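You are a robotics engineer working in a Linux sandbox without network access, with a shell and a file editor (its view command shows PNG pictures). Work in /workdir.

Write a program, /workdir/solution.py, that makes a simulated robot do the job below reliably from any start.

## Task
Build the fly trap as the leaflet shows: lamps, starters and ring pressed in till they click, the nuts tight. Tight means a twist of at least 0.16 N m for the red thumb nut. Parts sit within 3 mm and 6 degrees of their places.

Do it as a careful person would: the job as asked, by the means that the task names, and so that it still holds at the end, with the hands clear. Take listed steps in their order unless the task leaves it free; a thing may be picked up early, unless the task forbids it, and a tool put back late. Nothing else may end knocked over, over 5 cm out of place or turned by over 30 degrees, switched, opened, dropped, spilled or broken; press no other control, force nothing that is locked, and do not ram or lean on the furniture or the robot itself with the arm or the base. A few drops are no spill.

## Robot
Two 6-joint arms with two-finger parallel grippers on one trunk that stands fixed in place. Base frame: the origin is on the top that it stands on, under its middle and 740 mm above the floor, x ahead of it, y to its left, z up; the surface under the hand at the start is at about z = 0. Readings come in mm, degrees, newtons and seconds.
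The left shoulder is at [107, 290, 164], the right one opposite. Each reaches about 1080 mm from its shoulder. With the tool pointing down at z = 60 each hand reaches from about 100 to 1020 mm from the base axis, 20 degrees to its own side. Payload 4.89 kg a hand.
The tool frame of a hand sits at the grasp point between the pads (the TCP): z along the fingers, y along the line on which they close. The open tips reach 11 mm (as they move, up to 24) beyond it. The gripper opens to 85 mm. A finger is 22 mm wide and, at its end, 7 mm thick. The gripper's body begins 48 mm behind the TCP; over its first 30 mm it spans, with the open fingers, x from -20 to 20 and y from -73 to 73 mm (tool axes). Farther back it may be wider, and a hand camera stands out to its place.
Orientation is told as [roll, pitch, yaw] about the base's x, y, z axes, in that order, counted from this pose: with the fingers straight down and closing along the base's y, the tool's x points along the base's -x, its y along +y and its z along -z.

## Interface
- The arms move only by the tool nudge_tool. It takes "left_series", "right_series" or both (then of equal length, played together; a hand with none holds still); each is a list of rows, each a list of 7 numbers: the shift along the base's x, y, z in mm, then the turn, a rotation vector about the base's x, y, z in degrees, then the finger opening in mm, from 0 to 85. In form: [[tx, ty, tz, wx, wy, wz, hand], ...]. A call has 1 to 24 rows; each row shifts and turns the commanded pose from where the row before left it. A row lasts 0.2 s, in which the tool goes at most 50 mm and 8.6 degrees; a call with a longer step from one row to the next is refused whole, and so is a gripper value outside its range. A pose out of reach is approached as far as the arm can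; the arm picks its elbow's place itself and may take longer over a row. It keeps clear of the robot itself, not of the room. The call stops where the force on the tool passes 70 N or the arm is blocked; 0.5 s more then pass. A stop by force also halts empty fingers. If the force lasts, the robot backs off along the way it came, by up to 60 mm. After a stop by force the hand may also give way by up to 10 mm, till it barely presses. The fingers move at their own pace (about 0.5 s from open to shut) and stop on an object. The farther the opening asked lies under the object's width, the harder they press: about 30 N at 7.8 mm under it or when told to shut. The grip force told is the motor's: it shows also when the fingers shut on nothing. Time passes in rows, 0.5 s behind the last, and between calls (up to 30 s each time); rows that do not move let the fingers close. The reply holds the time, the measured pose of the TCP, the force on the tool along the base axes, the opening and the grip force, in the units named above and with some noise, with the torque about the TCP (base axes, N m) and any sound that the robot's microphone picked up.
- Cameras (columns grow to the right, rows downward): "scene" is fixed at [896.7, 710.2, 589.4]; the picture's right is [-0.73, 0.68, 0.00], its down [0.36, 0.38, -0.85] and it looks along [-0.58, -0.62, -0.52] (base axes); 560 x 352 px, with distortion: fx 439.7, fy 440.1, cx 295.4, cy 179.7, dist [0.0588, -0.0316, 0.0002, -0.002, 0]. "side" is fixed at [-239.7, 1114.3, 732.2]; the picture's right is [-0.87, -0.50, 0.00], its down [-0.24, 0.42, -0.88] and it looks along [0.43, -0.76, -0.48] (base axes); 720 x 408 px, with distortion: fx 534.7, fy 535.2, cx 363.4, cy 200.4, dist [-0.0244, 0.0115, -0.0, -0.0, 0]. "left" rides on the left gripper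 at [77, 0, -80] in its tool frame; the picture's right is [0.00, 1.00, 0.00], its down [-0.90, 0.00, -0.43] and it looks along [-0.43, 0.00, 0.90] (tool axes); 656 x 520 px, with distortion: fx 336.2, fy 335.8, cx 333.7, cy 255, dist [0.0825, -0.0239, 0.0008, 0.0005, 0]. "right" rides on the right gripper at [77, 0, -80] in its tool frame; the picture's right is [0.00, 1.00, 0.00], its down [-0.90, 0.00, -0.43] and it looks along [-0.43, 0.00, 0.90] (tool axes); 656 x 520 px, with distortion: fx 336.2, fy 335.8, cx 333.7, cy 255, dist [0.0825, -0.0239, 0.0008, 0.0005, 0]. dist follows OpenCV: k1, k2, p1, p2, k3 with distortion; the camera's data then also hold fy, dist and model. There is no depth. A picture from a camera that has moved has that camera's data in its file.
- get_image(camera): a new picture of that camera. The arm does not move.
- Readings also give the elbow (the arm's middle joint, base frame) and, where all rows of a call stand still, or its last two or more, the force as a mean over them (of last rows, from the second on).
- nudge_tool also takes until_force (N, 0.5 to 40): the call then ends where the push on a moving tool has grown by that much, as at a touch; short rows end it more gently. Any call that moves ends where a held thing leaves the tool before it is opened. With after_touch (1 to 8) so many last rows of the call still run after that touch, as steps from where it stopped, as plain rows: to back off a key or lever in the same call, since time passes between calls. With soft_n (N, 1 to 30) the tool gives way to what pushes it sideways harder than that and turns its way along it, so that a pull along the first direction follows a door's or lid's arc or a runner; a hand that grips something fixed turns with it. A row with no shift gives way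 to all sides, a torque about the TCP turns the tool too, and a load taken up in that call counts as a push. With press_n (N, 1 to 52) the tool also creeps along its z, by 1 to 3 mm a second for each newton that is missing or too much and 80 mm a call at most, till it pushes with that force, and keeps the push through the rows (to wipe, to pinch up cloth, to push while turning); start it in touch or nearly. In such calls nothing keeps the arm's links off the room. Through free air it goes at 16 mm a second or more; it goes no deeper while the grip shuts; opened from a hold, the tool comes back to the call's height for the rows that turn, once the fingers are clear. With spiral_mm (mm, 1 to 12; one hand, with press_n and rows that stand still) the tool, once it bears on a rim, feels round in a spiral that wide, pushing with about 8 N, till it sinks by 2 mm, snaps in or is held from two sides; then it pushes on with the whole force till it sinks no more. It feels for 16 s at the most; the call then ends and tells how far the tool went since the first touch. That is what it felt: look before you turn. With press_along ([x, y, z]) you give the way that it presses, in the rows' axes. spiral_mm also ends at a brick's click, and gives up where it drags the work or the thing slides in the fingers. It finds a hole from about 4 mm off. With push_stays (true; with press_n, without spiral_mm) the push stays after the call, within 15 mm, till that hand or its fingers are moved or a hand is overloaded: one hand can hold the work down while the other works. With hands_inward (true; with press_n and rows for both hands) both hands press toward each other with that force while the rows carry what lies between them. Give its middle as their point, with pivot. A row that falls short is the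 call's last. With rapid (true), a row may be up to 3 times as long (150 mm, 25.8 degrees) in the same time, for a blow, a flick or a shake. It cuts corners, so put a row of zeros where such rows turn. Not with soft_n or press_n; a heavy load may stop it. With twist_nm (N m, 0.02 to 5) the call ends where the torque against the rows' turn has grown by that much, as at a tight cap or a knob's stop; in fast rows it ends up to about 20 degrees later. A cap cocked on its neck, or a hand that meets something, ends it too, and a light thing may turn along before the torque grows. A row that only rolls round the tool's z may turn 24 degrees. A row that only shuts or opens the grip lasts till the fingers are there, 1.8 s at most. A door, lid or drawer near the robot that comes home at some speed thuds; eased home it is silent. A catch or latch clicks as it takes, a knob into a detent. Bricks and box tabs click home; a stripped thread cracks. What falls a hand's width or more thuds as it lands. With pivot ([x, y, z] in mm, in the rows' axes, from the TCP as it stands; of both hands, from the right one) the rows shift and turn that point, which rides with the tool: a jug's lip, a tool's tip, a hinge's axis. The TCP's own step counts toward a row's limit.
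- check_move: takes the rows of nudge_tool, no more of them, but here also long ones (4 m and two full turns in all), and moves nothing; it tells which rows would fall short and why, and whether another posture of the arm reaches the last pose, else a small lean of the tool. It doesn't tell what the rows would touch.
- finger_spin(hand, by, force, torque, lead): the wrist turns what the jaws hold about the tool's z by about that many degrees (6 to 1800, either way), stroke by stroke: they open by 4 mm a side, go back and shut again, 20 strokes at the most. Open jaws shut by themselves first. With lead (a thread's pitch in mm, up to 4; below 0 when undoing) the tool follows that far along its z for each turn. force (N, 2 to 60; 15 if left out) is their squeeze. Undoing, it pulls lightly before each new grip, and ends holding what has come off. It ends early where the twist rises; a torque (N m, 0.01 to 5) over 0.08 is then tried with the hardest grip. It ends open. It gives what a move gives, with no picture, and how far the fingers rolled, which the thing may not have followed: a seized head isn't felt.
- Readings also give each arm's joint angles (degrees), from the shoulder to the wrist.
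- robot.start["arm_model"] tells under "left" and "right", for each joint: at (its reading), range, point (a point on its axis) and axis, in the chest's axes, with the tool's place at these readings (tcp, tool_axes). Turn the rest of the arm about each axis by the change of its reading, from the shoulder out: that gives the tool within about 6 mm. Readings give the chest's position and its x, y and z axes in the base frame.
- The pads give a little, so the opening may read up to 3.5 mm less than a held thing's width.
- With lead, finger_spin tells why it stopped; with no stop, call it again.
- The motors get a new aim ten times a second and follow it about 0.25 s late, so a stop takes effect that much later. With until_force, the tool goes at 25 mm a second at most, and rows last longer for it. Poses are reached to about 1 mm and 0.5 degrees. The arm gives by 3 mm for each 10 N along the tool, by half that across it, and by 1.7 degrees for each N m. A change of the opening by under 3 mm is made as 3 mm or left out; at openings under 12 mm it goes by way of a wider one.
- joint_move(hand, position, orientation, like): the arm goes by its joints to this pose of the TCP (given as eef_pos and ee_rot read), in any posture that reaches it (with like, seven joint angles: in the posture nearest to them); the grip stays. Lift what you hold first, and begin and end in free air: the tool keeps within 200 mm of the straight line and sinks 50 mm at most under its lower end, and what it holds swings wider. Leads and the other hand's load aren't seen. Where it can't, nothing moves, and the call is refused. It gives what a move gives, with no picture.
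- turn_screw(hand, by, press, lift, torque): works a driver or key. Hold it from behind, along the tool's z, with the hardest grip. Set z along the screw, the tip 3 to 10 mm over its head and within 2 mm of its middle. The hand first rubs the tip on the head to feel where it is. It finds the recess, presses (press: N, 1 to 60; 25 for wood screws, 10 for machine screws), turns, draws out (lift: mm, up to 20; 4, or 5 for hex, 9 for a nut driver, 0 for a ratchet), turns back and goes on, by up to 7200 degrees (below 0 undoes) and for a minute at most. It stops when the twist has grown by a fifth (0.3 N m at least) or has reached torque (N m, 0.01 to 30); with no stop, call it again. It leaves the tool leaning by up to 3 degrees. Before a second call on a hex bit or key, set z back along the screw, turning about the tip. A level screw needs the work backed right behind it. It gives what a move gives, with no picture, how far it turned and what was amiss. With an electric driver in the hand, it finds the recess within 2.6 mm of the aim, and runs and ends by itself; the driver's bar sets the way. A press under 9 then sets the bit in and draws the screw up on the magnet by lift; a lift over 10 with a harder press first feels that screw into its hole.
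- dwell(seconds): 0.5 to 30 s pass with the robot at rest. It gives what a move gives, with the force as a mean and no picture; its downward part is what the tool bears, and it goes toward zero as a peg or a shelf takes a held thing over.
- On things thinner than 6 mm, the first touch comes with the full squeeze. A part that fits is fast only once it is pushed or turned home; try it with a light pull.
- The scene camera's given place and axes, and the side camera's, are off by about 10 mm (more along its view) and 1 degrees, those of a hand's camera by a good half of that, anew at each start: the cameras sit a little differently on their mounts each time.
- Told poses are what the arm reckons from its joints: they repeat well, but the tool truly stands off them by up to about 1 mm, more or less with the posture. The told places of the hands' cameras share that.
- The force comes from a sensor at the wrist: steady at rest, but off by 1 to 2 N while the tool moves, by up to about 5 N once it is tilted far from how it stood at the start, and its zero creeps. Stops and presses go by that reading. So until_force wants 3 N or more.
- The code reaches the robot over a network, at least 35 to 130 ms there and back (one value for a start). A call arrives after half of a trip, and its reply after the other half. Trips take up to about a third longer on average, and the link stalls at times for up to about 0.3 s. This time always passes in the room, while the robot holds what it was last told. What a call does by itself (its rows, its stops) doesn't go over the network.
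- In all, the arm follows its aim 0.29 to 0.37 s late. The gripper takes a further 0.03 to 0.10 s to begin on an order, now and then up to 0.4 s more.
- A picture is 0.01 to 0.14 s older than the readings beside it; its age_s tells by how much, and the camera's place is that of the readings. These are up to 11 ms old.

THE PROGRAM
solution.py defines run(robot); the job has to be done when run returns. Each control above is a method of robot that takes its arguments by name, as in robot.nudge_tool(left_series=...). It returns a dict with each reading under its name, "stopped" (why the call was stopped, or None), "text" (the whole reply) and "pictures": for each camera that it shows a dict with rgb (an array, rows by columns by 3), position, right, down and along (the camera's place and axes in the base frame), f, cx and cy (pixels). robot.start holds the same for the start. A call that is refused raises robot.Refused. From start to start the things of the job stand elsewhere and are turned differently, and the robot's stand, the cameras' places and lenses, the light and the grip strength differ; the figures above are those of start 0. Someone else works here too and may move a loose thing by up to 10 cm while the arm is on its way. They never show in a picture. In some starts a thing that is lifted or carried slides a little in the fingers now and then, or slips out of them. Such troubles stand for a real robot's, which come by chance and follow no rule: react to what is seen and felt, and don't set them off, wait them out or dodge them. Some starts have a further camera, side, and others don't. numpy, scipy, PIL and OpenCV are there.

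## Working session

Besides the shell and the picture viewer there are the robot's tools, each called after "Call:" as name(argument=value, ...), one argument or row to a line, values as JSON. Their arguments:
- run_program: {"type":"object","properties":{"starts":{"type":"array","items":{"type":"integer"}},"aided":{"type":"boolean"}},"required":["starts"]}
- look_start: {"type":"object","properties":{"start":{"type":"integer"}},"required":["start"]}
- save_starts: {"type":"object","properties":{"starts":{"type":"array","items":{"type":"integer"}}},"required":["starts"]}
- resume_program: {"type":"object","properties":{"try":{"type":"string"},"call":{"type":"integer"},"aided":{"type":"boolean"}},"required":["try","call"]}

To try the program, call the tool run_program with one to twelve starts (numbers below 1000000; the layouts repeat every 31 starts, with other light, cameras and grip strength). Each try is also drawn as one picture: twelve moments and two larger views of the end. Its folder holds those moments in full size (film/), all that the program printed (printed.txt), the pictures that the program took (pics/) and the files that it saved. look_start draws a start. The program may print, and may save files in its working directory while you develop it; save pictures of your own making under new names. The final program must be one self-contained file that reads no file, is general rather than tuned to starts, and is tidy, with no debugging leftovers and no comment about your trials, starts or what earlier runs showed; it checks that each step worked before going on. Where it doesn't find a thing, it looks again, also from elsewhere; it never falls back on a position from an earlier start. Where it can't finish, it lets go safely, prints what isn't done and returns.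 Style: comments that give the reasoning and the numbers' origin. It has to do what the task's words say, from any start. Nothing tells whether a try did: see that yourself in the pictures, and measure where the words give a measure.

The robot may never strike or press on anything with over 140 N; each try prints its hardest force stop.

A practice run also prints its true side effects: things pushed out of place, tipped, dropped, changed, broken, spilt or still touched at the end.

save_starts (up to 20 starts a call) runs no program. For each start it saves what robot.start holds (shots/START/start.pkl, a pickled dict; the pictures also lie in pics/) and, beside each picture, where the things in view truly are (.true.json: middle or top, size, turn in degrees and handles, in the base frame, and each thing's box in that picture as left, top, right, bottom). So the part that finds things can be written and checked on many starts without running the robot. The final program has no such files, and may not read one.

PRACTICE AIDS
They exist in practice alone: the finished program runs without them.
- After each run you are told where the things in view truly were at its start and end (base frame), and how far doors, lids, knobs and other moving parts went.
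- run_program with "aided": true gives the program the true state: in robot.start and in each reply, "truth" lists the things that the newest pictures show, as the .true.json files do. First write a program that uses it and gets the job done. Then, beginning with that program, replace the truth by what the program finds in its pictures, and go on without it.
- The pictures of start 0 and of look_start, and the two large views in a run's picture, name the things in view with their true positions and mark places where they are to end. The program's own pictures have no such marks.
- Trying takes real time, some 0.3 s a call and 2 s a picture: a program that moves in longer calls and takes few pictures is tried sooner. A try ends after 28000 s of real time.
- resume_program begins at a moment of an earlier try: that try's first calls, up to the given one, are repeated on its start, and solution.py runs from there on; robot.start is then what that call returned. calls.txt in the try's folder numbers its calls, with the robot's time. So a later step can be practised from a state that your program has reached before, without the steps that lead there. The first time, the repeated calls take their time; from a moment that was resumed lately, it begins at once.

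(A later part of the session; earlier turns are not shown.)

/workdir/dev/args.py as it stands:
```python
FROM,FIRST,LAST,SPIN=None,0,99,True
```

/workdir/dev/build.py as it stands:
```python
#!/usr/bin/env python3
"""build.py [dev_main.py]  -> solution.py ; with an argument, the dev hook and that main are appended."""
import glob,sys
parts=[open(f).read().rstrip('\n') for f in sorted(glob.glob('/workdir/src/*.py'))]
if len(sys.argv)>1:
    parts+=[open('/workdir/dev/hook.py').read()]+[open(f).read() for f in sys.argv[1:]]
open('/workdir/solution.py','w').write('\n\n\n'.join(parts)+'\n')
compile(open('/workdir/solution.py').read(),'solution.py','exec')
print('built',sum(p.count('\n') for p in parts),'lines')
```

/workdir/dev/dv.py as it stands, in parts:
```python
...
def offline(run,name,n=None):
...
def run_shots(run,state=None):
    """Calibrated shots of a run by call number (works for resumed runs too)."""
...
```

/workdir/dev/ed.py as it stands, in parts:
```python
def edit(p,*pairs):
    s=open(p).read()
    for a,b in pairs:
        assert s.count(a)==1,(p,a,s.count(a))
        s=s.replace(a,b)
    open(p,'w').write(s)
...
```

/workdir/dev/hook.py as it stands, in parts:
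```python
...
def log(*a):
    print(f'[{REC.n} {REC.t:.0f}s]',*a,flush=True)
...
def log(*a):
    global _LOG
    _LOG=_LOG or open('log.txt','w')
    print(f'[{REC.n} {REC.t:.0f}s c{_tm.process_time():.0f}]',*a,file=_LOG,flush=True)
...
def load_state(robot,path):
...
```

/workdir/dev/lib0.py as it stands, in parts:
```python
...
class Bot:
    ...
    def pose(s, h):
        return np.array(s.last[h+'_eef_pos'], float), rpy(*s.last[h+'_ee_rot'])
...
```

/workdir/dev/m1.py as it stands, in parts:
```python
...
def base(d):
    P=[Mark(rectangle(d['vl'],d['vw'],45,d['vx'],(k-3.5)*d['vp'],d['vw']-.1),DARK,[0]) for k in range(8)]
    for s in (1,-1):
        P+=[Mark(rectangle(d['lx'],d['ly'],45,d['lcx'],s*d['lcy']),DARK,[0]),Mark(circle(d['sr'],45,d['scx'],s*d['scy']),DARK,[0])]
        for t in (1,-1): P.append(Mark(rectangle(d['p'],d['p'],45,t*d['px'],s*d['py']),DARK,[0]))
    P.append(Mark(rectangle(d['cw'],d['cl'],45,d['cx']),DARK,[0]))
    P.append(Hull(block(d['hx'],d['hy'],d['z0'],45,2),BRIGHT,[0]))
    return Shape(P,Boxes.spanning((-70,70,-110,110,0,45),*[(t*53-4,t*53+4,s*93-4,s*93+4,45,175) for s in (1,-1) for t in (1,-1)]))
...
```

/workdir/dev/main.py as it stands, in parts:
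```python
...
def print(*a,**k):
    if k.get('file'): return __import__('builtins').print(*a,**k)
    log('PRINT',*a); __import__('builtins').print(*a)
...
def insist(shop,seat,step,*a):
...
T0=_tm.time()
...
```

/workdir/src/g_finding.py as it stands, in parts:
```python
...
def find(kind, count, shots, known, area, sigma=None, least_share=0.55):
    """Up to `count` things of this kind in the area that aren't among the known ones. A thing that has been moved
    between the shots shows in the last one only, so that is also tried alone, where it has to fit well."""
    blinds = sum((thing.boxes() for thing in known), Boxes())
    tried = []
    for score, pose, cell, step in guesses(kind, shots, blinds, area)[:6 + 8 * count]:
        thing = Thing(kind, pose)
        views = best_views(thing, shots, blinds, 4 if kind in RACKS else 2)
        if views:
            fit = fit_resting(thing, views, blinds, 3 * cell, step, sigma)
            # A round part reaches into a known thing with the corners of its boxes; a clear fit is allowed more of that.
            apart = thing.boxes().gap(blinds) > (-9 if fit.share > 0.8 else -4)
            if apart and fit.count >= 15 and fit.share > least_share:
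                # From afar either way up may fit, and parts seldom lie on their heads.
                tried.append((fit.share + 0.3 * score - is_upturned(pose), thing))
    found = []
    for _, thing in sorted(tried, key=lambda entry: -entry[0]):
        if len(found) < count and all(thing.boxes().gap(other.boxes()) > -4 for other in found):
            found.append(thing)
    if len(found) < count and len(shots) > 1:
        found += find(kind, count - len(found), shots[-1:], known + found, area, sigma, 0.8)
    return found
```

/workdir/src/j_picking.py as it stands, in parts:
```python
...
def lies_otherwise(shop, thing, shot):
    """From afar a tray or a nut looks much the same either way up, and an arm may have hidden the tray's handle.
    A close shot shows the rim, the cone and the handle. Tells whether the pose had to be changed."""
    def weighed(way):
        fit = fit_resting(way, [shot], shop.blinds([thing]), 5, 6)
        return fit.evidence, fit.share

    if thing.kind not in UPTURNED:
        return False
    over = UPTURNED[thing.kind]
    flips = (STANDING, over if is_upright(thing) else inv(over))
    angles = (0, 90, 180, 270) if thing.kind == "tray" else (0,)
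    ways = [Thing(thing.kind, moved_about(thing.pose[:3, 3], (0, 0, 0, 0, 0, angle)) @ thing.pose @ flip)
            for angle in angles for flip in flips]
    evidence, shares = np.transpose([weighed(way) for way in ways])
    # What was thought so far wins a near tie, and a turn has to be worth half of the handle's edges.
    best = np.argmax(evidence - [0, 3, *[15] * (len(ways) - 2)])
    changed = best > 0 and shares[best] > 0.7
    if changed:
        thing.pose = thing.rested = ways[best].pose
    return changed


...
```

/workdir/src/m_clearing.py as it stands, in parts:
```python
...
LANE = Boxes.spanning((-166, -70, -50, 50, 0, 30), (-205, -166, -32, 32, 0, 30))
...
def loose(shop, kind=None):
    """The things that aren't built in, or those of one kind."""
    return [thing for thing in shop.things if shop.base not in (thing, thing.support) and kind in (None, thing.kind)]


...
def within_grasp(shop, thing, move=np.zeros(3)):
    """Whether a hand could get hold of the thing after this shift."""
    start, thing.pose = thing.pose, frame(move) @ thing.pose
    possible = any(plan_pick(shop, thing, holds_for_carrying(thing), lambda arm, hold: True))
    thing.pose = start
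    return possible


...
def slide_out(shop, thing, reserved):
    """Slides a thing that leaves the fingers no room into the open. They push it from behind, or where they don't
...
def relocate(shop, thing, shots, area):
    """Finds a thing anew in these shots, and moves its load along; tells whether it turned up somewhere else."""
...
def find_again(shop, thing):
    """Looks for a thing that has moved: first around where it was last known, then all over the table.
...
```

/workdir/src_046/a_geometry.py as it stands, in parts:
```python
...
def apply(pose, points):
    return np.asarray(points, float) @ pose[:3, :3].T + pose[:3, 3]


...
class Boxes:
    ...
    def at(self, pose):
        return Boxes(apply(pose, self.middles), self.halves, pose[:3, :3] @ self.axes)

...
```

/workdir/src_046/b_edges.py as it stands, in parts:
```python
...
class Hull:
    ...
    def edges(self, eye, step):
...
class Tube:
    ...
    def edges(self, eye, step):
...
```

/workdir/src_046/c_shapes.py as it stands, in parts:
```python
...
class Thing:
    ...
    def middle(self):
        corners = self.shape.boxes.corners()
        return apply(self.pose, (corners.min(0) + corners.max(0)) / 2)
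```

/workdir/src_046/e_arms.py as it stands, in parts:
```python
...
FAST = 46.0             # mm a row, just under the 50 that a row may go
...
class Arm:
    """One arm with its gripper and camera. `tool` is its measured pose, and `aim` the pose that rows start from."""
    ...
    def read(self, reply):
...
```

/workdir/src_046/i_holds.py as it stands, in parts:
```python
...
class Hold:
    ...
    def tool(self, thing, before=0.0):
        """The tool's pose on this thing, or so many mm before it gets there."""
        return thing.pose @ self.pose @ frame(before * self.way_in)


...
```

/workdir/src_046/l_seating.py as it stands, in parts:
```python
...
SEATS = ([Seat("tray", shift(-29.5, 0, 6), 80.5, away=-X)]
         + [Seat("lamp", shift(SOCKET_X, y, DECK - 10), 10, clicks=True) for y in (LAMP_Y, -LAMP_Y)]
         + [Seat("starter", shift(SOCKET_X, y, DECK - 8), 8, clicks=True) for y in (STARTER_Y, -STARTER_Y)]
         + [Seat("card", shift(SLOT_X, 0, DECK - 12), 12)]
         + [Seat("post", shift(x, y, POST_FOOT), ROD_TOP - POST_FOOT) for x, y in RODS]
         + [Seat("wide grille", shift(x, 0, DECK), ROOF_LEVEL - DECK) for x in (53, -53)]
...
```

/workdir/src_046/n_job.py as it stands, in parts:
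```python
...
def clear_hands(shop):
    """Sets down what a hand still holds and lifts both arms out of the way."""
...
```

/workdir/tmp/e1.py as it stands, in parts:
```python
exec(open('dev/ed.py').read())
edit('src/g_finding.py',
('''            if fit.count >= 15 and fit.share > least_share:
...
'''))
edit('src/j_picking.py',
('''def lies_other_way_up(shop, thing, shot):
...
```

```bash
cd /workdir && python - <<'E'
exec(open('dev/ed.py').read())
edit('src/j_picking.py',
('''    # What was thought so far wins a near tie, and a turn has to be worth half of the handle's edges.
    best = np.argmax(evidence - [0, 3, *[15] * (len(ways) - 2)])
''','''    evidence[0] += 3    # what was thought so far wins a near tie
    best = np.argmax(evidence)
'''))
E
sed -n '/SEAT 11 /,/SEAT 12 /p' runs/046_start102/log.txt | grep -v "fit_trap\|STATE" | cut -c1-150 | awk '!/genexpr/' | head -40; python - <<'E'
import cv2,numpy as np,glob
fs=sorted(glob.glob('/workdir/runs/046_start102/f0607_fit_held*'))+sorted(glob.glob('/workdir/runs/046_start102/f0619_fit_held*')); print(fs)
cv2.imwrite('/workdir/tmp/v1.jpg',cv2.resize(np.vstack([cv2.imread(f) for f in fs]),None,fx=0.7,fy=0.7))
E
```

```text
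[591 904s c73] SEAT 11 wide grille build_in real 1520
[595 911s c73]     fit_resting < look_again [595] [0.91] 190 [ 1.05  0.18  0.05 -0.01 -0.    0.49] 40
[595 911s c73]     fit_resting < look_again [595] [0.98] 192 [-0.13 -0.46  0.01  0.01 -0.    0.08] 80
[599 918s c73]   picked left 3.6 cost 0.0 F [ 0.2 -0.8 -0.1]
[603 924s c73]   hover left watched True [-52.32   0.17 191.42   0.14  -0.13  -0.22]
[607 927s c74]     fit_held < measure_grip [605, 607] [0.83 0.55] 308 [ 1.78  0.14 -0.37  0.01  0.13  0.05] 90
[608 930s c75] build_in:2521 / put_in:2172 / line_up:1955
[608 930s c75] PRINT wide grille: the wide grille met something on its way in
[615 945s c75]   hover left watched True [-52.31  -0.82 191.1   -0.21  -0.07   0.2 ]
[619 948s c76]     fit_held < measure_grip [617, 619] [0.77 0.75] 260 [-4.25  0.19  0.87 -0.02  3.53  0.03] 99
[620 952s c77] build_in:2521 / put_in:2172 / line_up:1955
[620 952s c77] PRINT wide grille: the wide grille met something on its way in
[626 958s c77]   hover left watched True [-53.68  -0.53 190.99  -0.33   0.12   0.21]
[630 961s c78]     fit_held < measure_grip [628, 630] [0.85 0.78] 329 [-1.02  0.18 -0.39 -0.02  3.52  0.03] 137
[635 967s c79]     fit_held < measure_grip [633, 635] [0.98 0.68] 383 [-1.31  0.23  1.03 -0.03  0.86 -0.05] 160
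[639 981s c80]    stop on way to -5: out 0.0 [-52.45   0.14  45.04   0.37  -0.01  -0.03] F [ 0.39 -1.3   1.5 ]
[645 986s c81]     fit_resting < look_at_seat [643, 645] [0.9  0.98] 245 [-0.19 -0.   -0.42 -0.08 -0.09 -0.15] 95
[645 986s c81]     fit_resting < look_at_seat [643, 645] [0.9  0.68] 314 [-0.65 -0.19 -1.24  0.01  0.44  0.03] 115
[645 986s c81]     fit_resting < look_at_seat [643, 645] [0.79 0.5 ] 332 [ 1.33  0.44  0.43 -0.44 -1.72 -0.21] 63
[645 986s c81]   seat out -0.4
[645 986s c81] SEAT 12 narrow grille build_in real 1674
['/workdir/runs/046_start102/f0607_fit_held_605.jpg', '/workdir/runs/046_start102/f0619_fit_held_617.jpg']
```

View /workdir/tmp/v1.jpg

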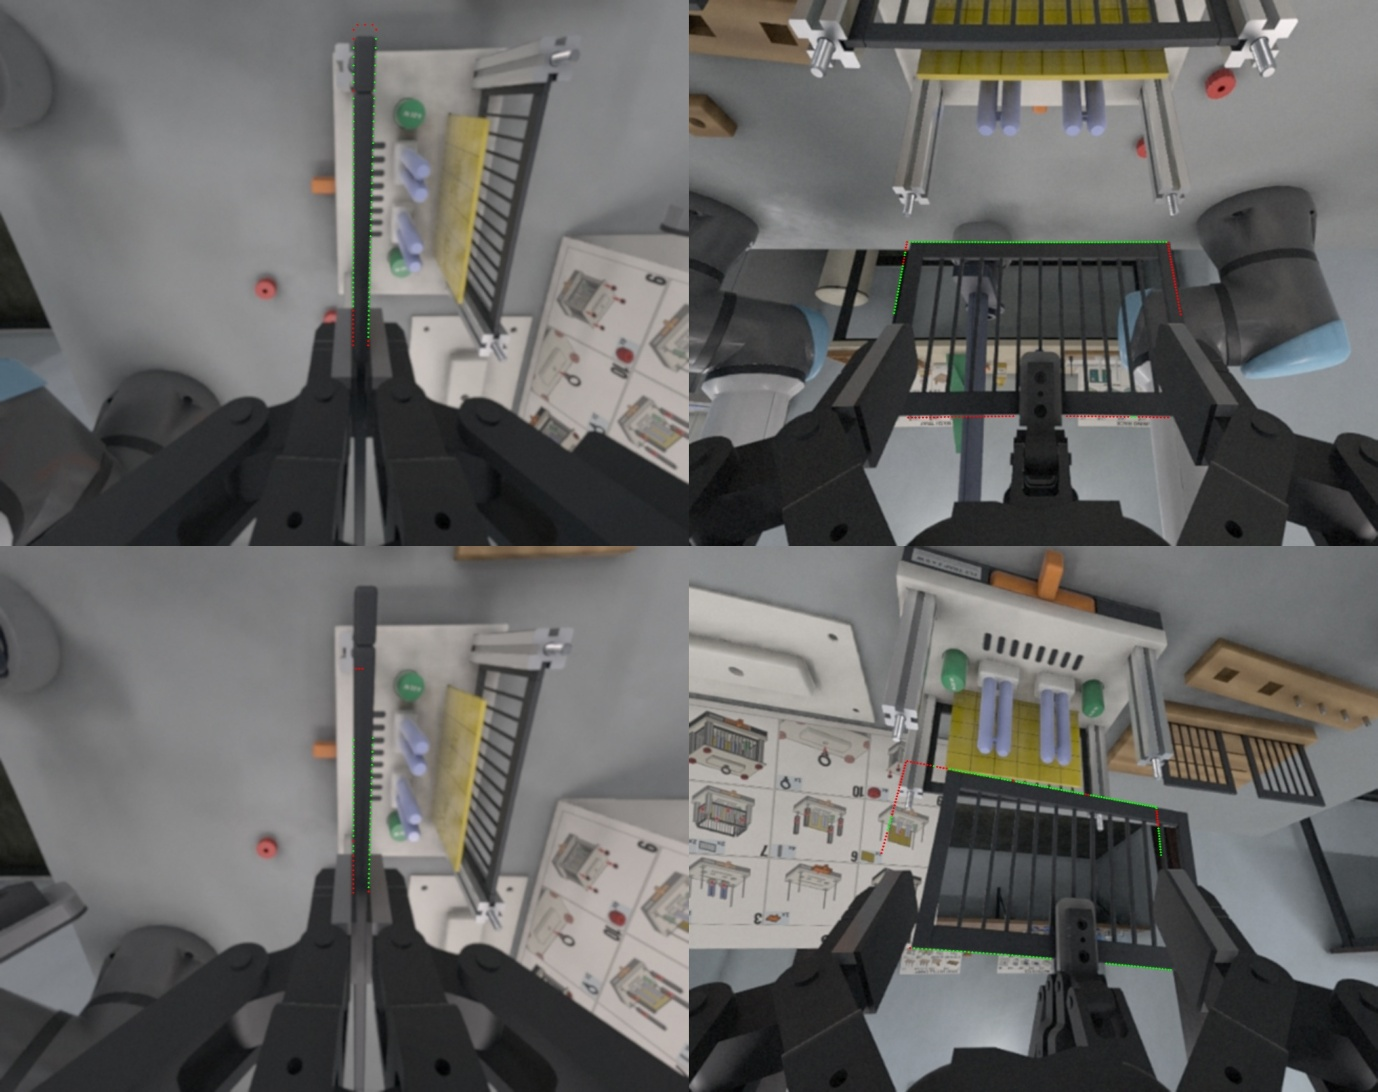

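```bash
cd /workdir && cat > tmp/t32.py <<'E'
exec(open('dev/dv.py').read())
shop=offline('046_start78','trouble971'); S=run_shots('046_start78')
ring=[t for t in shop.things if t.kind=='ring'][0]
for a in shop.arms: a.held=None
print(relocate(shop,ring,[S[979]],(0,400,-100,300)),ring.middle(),ring.pose[:3,2])
print('grasp',within_grasp(shop,ring))
_f=Arm.follow
def f(s,legs,pace=FAST,**o):
    r=_f(s,legs,pace,**o); print(s.name,s.tool[:3,3],s.tool[:3,2],s.tool[:3,1],o); return r
Arm.follow=f
for k in range(3):
    p=ring.pose; slide_out(shop,ring,LANE.at(shop.base.pose)); print(ring.slid[-1][0].__name__,ring.slid[-1][1],ring.middle(),'eye',apply(p,(0,0,33))); ring.pose=p
E
timeout 250 python tmp/t32.py
cat > dev/x_hook.py <<'E'
def run(robot):
    global behind
    try:
        shop=load_state(robot,'046_start106/state_before0.pkl')
        try:
            ring=loose(shop,'ring')[0]; keep=behind
            behind=lambda thing,along: []
            for leans in ((25,-25),(0,)):
                global on_top
                _on=on_top
                def on_top(thing,along,_on=_on,leans=leans):
                    ps=_on(thing,along); return [p for p in ps if (abs(p[2,2])<0.92)==(leans[0]>0)]
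                log('ring at',ring.middle()); slide_out(shop,ring,LANE.at(shop.base.pose)); find_again(shop,ring); on_top=_on
            behind=keep
        except (Trouble,Lost) as t: print('Stopped',t)
        try: insist(shop,SEATS[0],build_in,SEATS[0])
        except (Trouble,Lost) as t: print('Stopped',t)
        clear_hands(shop)
    except Exception: log(_tb.format_exc()[-1500:]); print('CRASH')
    log('END real',round(_tm.time()-T0))
E
python dev/build.py dev/args.py dev/main.py dev/x_hook.py
```

```text
True [234.15 101.98   7.39] [ 0.28  0.94 -0.2 ]
grasp False
left [-27.41 228.48 653.8 ] [ 0.  0. -1.] [0.72 0.69 0.  ] {}
right [202.05 118.7   85.04] [ 0.41 -0.11 -0.91] [ 0.26  0.97 -0.  ] {}
right [218.38 114.32  48.78] [ 0.41 -0.11 -0.91] [ 0.26  0.97 -0.  ] {}
right [226.54 112.13  22.66] [ 0.41 -0.11 -0.91] [ 0.26  0.97 -0.  ] {'until_force': 4}
right [166.54 216.06  22.66] [ 0.41 -0.11 -0.91] [ 0.26  0.97 -0.  ] {'press_n': 5, 'press_along': [0, 0, -1]}
right [144.55 218.29  77.04] [ 0.41 -0.11 -0.91] [ 0.26  0.97 -0.  ] {}
on_top [-0.5   0.87  0.  ] [174.15 205.91   7.39] eye [236.39 109.5    5.79]
right [ 411.49 -345.91  422.83] [ 0.  0. -1.] [ 0.97 -0.26  0.  ] {}
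left [200.84 109.5   85.04] [ 0.42 -0.   -0.91] [0. 1. 0.] {}
left [217.74 109.5   48.78] [ 0.42 -0.   -0.91] [0. 1. 0.] {}
left [226.19 109.5   22.66] [ 0.42 -0.   -0.91] [0. 1. 0.] {'until_force': 4}
left [146.19 109.5   22.66] [ 0.42 -0.   -0.91] [0. 1. 0.] {'press_n': 5, 'press_along': [0, 0, -1]}
left [125.84 109.5   77.04] [ 0.42 -0.   -0.91] [0. 1. 0.] {}
on_top [-1.  0.  0.] [154.15 101.98   7.39] eye [236.39 109.5    5.79]
left [200.84 109.5   85.04] [ 0.42  0.   -0.91] [0. 1. 0.] {}
left [217.74 109.5   48.78] [ 0.42  0.   -0.91] [0. 1. 0.] {}
left [226.19 109.5   22.66] [ 0.42  0.   -0.91] [0. 1. 0.] {'until_force': 4}
left [197.91  81.21  22.66] [ 0.42  0.   -0.91] [0. 1. 0.] {'press_n': 5, 'press_along': [0, 0, -1]}
left [176.09  84.75  77.04] [ 0.42  0.   -0.91] [0. 1. 0.] {}
on_top [-0.71 -0.71  0.  ] [205.86  73.7    7.39] eye [236.39 109.5    5.79]
built 2799 lines
```

Call:
resume_program(
  try="046_start106",
  call=70,
)

```text
start 106: the program ran to its end; ended at 309 s after 106 calls; force stops 0; side effects: none; picture: runs/047_start106/film.png
truly, at the start (base frame, mm): wide grille middle [423.0, 259.0, 59.0], turned -85.0 degrees; narrow grille middle [346.0, 314.0, 59.0], turned -85.0 degrees; wide grille middle [459.0, 262.0, 59.0], turned -85.0 degrees; narrow grille middle [356.0, 192.0, 59.0], turned -85.0 degrees; yellow trap card middle [387.0, 256.0, 59.0], turned -85.0 degrees; grooved post middle [272.0, 394.0, 72.0], turned -90.0 degrees; grooved post middle [272.0, 358.0, 72.0], turned -90.0 degrees; grooved post middle [272.0, 322.0, 72.0], turned -90.0 degrees; grooved post middle [272.0, 286.0, 72.0], turned -90.0 degrees; fly trap roof middle [411.0, -261.0, 12.0], turned -89.0 degrees; orange catch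 tray middle [52.0, -292.0, 10.0], turned 82.0 degrees; blue lamp middle [171.0, 94.0, 8.0], turned 137.0 degrees; lamp starter middle [519.0, 243.0, 11.0], turned -33.0 degrees; blue lamp middle [169.0, -23.0, 8.0], turned -97.0 degrees; lamp starter middle [18.0, 175.0, 11.0], turned -93.0 degrees; red thumb nut middle [219.0, -98.0, 8.0], turned 13.0 degrees
truly, at the end (base frame, mm): wide grille middle [423.0, 259.0, 59.0], turned -85.0 degrees; narrow grille middle [346.0, 314.0, 59.0], turned -85.0 degrees; wide grille middle [459.0, 262.0, 59.0], turned -85.0 degrees; narrow grille middle [356.0, 192.0, 59.0], turned -85.0 degrees; yellow trap card middle [387.0, 256.0, 59.0], turned -85.0 degrees; grooved post middle [272.0, 394.0, 72.0], turned -90.0 degrees; grooved post middle [272.0, 358.0, 72.0], turned -90.0 degrees; grooved post middle [272.0, 322.0, 72.0], turned -90.0 degrees; grooved post middle [272.0, 286.0, 72.0], turned -90.0 degrees; fly trap roof middle [411.0, -261.0, 12.0], turned -89.0 degrees; orange catch tray middle [283.0, 0.0, 16.0], turned -90.0 degrees; blue lamp middle [171.0, 94.0, 8.0], turned 137.0 degrees; lamp starter middle [519.0, 243.0, 11.0], turned -33.0 degrees; blue lamp middle [529.0, 67.0, 8.0], turned -97.0 degrees; lamp starter middle [18.0, 175.0, 11.0], turned -93.0 degrees; red thumb nut middle [219.0, -98.0, 8.0], turned 13.0 degrees
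tray: the tray lies otherwise than it seemed from afar
tray: the tray had to be moved first
```

```bash
cd /workdir && grep -v "STATE\|fit_trap" runs/047_start106/log.txt | cut -c1-150 | head -40
```

```text
[70 76s c0] ring at [193.38 195.83   7.34]
[77 100s c8]   pushed ring [157.8  210.22   7.34]
[82 105s c9]   found ring [169.12 221.53   7.39] [-0.98 -0.   -0.2 ]
[82 105s c9] ring at [169.12 221.53   7.39]
[89 129s c18]   pushed ring [131.21 218.78   7.39]
[94 134s c19]   found ring [146.37 231.24   7.39] [-0.98 -0.   -0.2 ]
[94 134s c19] SEAT 0 tray build_in real 197
[100 146s c20]     fit_resting < look_again [100] [0.93] 285 [ 0.01  0.18 -0.02  0.01  0.04  0.13] 95
[104 152s c20]   picked right 27.4 cost 0.0 F [-0.2 -0.5 -0.6]
[110 166s c20]   set down right [518.5  68.7  75.4]
[119 189s c23]     fit_resting < weighed [119] [0.69] 461 [ 2.08  1.12  0.24 -0.01 -0.01 -0.07] 106
[119 189s c23]     fit_resting < weighed [119] [0.63] 246 [ 2.8   1.22  0.97  0.01 -0.03  0.07] 56
[119 189s c23]     fit_resting < weighed [119] [0.31] 442 [-3.64 -3.34 -0.02 -0.    0.   -0.14] -26
[119 189s c23]     fit_resting < weighed [119] [0.49] 160 [ 5.7  -4.43  0.01  0.01 -0.    0.61] 19
[119 189s c23]     fit_resting < weighed [119] [0.79] 431 [ 2.07  1.08  0.22 -0.01 -0.01 -0.08] 131
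[119 189s c23]     fit_resting < weighed [119] [0.54] 215 [ 1.22  1.63  0.02  0.05  0.02 -0.46] 37
[119 189s c23]     fit_resting < weighed [119] [0.31] 467 [-3.57 -3.36 -0.03 -0.    0.   -0.15] -25
[119 189s c23]     fit_resting < weighed [119] [0.48] 186 [ 5.55 -5.69  0.   -0.01  0.01 -0.7 ] 20
[119 189s c23] build_in:2534 / take:2486 / wrapper:2753 / pick:1763
[119 189s c23] PRINT tray: the tray lies otherwise than it seemed from afar
[124 196s c26]     fit_resting < weighed [124] [0.86] 394 [-0.53 -0.44 -0.36  0.    0.01 -0.01] 147
[124 196s c26]     fit_resting < weighed [124] [0.9] 233 [-0.55 -0.28  0.6  -0.04  0.11  0.18] 89
[124 196s c26]     fit_resting < weighed [124] [0.3] 411 [-4.69  5.21  0.02 -0.01  0.   -0.07] -9
[124 196s c26]     fit_resting < weighed [124] [0.24] 249 [ 4.7   3.53 -0.   -0.01  0.   -0.23] -15
[124 196s c26]     fit_resting < weighed [124] [0.8] 330 [-0.52 -0.41 -0.29  0.01 -0.01 -0.1 ] 111
[124 196s c26]     fit_resting < weighed [124] [0.65] 183 [ 0.05 -0.44  0.02  0.   -0.01  0.04] 38
[124 196s c26]     fit_resting < weighed [124] [0.36] 372 [-4.74  5.25  0.03 -0.    0.   -0.09] 6
[124 196s c26]     fit_resting < weighed [124] [0.37] 206 [ 5.62  4.56 -0.    0.01 -0.   -0.13] 8
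[124 196s c26]     fit_resting < look_again [124] [0.86] 394 [-0.53 -0.44 -0.36  0.    0.01 -0.01] 147
[128 204s c26]   picked left 4.0 cost 1.0 F [ 0.2  2.4 -4.8]
[139 239s c35]   set down left [ 103.4 -246.9   87.5]
[139 239s c35] build_in:2534 / take:2496
[139 239s c35] PRINT tray: the tray had to be moved first
[144 248s c37]     fit_resting < weighed [144] [0.96] 482 [-1.58 -0.83 -0.07 -0.04  0.02 -0.16] 223
[144 248s c37]     fit_resting < weighed [144] [0.75] 259 [-0.83 -0.64  0.9   0.02 -0.01 -0.03] 85
[144 248s c37]     fit_resting < weighed [144] [0.52] 383 [ 4.03  3.43 -0.06 -0.02 -0.01 -0.26] 52
[144 248s c37]     fit_resting < weighed [144] [0.41] 261 [-4.78  5.48  0.05  0.01 -0.02 -0.29] 18
[144 248s c37]     fit_resting < weighed [144] [0.93] 459 [-1.59 -0.92 -0.07 -0.03  0.02 -0.15] 201
[144 248s c37]     fit_resting < weighed [144] [0.44] 229 [-1.   -0.22  0.03 -0.    0.02 -0.14] 21
[144 248s c37]     fit_resting < weighed [144] [0.49] 380 [ 4.14  3.43 -0.06 -0.01 -0.01 -0.25] 43
```

```bash
cd /workdir && python - <<'E'
exec(open('dev/ed.py').read())
edit('src/j_picking.py',('shares[best] > 0.7','shares[best] > 0.65'))
edit('src/g_finding.py',("# A round part reaches into a known thing with the corners of its boxes; a clear fit is allowed more of that.","# The corners of a round part's boxes may reach into a known thing; a clear fit is allowed more of that."))
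E
python dev/build.py && awk 'length>120{print FILENAME": "FNR}' solution.py; python - <<'E'
import ast,re,collections
src=open('/workdir/solution.py').read(); t=ast.parse(src)
words=collections.Counter(re.findall(r'[A-Za-z_]\w*',src))
for n in ast.walk(t):
    if isinstance(n,(ast.FunctionDef,ast.ClassDef)) and words[n.name]<2 and not n.name.startswith('__'): print('unused',n.name)
for n in t.body:
    if isinstance(n,ast.Assign):
        for x in ast.walk(n.targets[0]):
            if isinstance(x,ast.Name) and words[x.id]<2: print('unused',x.id)
import builtins
defined={x.id for x in ast.walk(t) if isinstance(x,ast.Name) and isinstance(x.ctx,ast.Store)}|{n.name for n in ast.walk(t) if isinstance(n,(ast.FunctionDef,ast.ClassDef))}|{a.arg for a in ast.walk(t) if isinstance(a,ast.arg)}|{(a.asname or a.name).split('.')[0] for a in ast.walk(t) if isinstance(a,ast.alias)}|{h.name for h in ast.walk(t) if isinstance(h,ast.ExceptHandler)}|set(dir(builtins))
print('undefined',{x.id for x in ast.walk(t) if isinstance(x,ast.Name)}-defined)
E
grep -n -i "trial\|\bstart [0-9]\|earlier run\|open(\|pickle\|imwrite\|truth" solution.py | cut -c1-160; sed -n 1,30p solution.py; rm -rf src_048; cp -r src src_048; cp solution.py tmp/solution_048.py
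```

```text
built 2600 lines
undefined set()
"""Builds the fly trap of the leaflet: tray, lamps, starters, card, posts, grilles, roof, nuts and ring.

The two hand cameras survey the table and are calibrated on the trap's base. Each part is found by its colour, placed
by fitting its edges, and picked up; one that lies on its side changes hands to stand upright. The idle arm watches
as it is lined up, and it goes in by touch: until it bears, its catch snaps, or the nut meets its twist. A last look
confirms each step. After any trouble the hands draw back, look again and take the step up anew.
"""
import copy
import itertools
import math

import cv2
import numpy as np
from scipy.ndimage import maximum_filter
from scipy.optimize import least_squares
from scipy.spatial.transform import Rotation

# ----------------------------------------------------------------------------
# Poses (4 x 4 matrices, mm and degrees) and boxes
# ----------------------------------------------------------------------------
X, Y, Z = np.eye(3)
inv = np.linalg.inv
norm = np.linalg.norm


def frame(position=(0, 0, 0), axes=None):
    pose = np.eye(4)
    pose[:3, 3] = position
    if axes is not None:
        pose[:3, :3] = axes
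```

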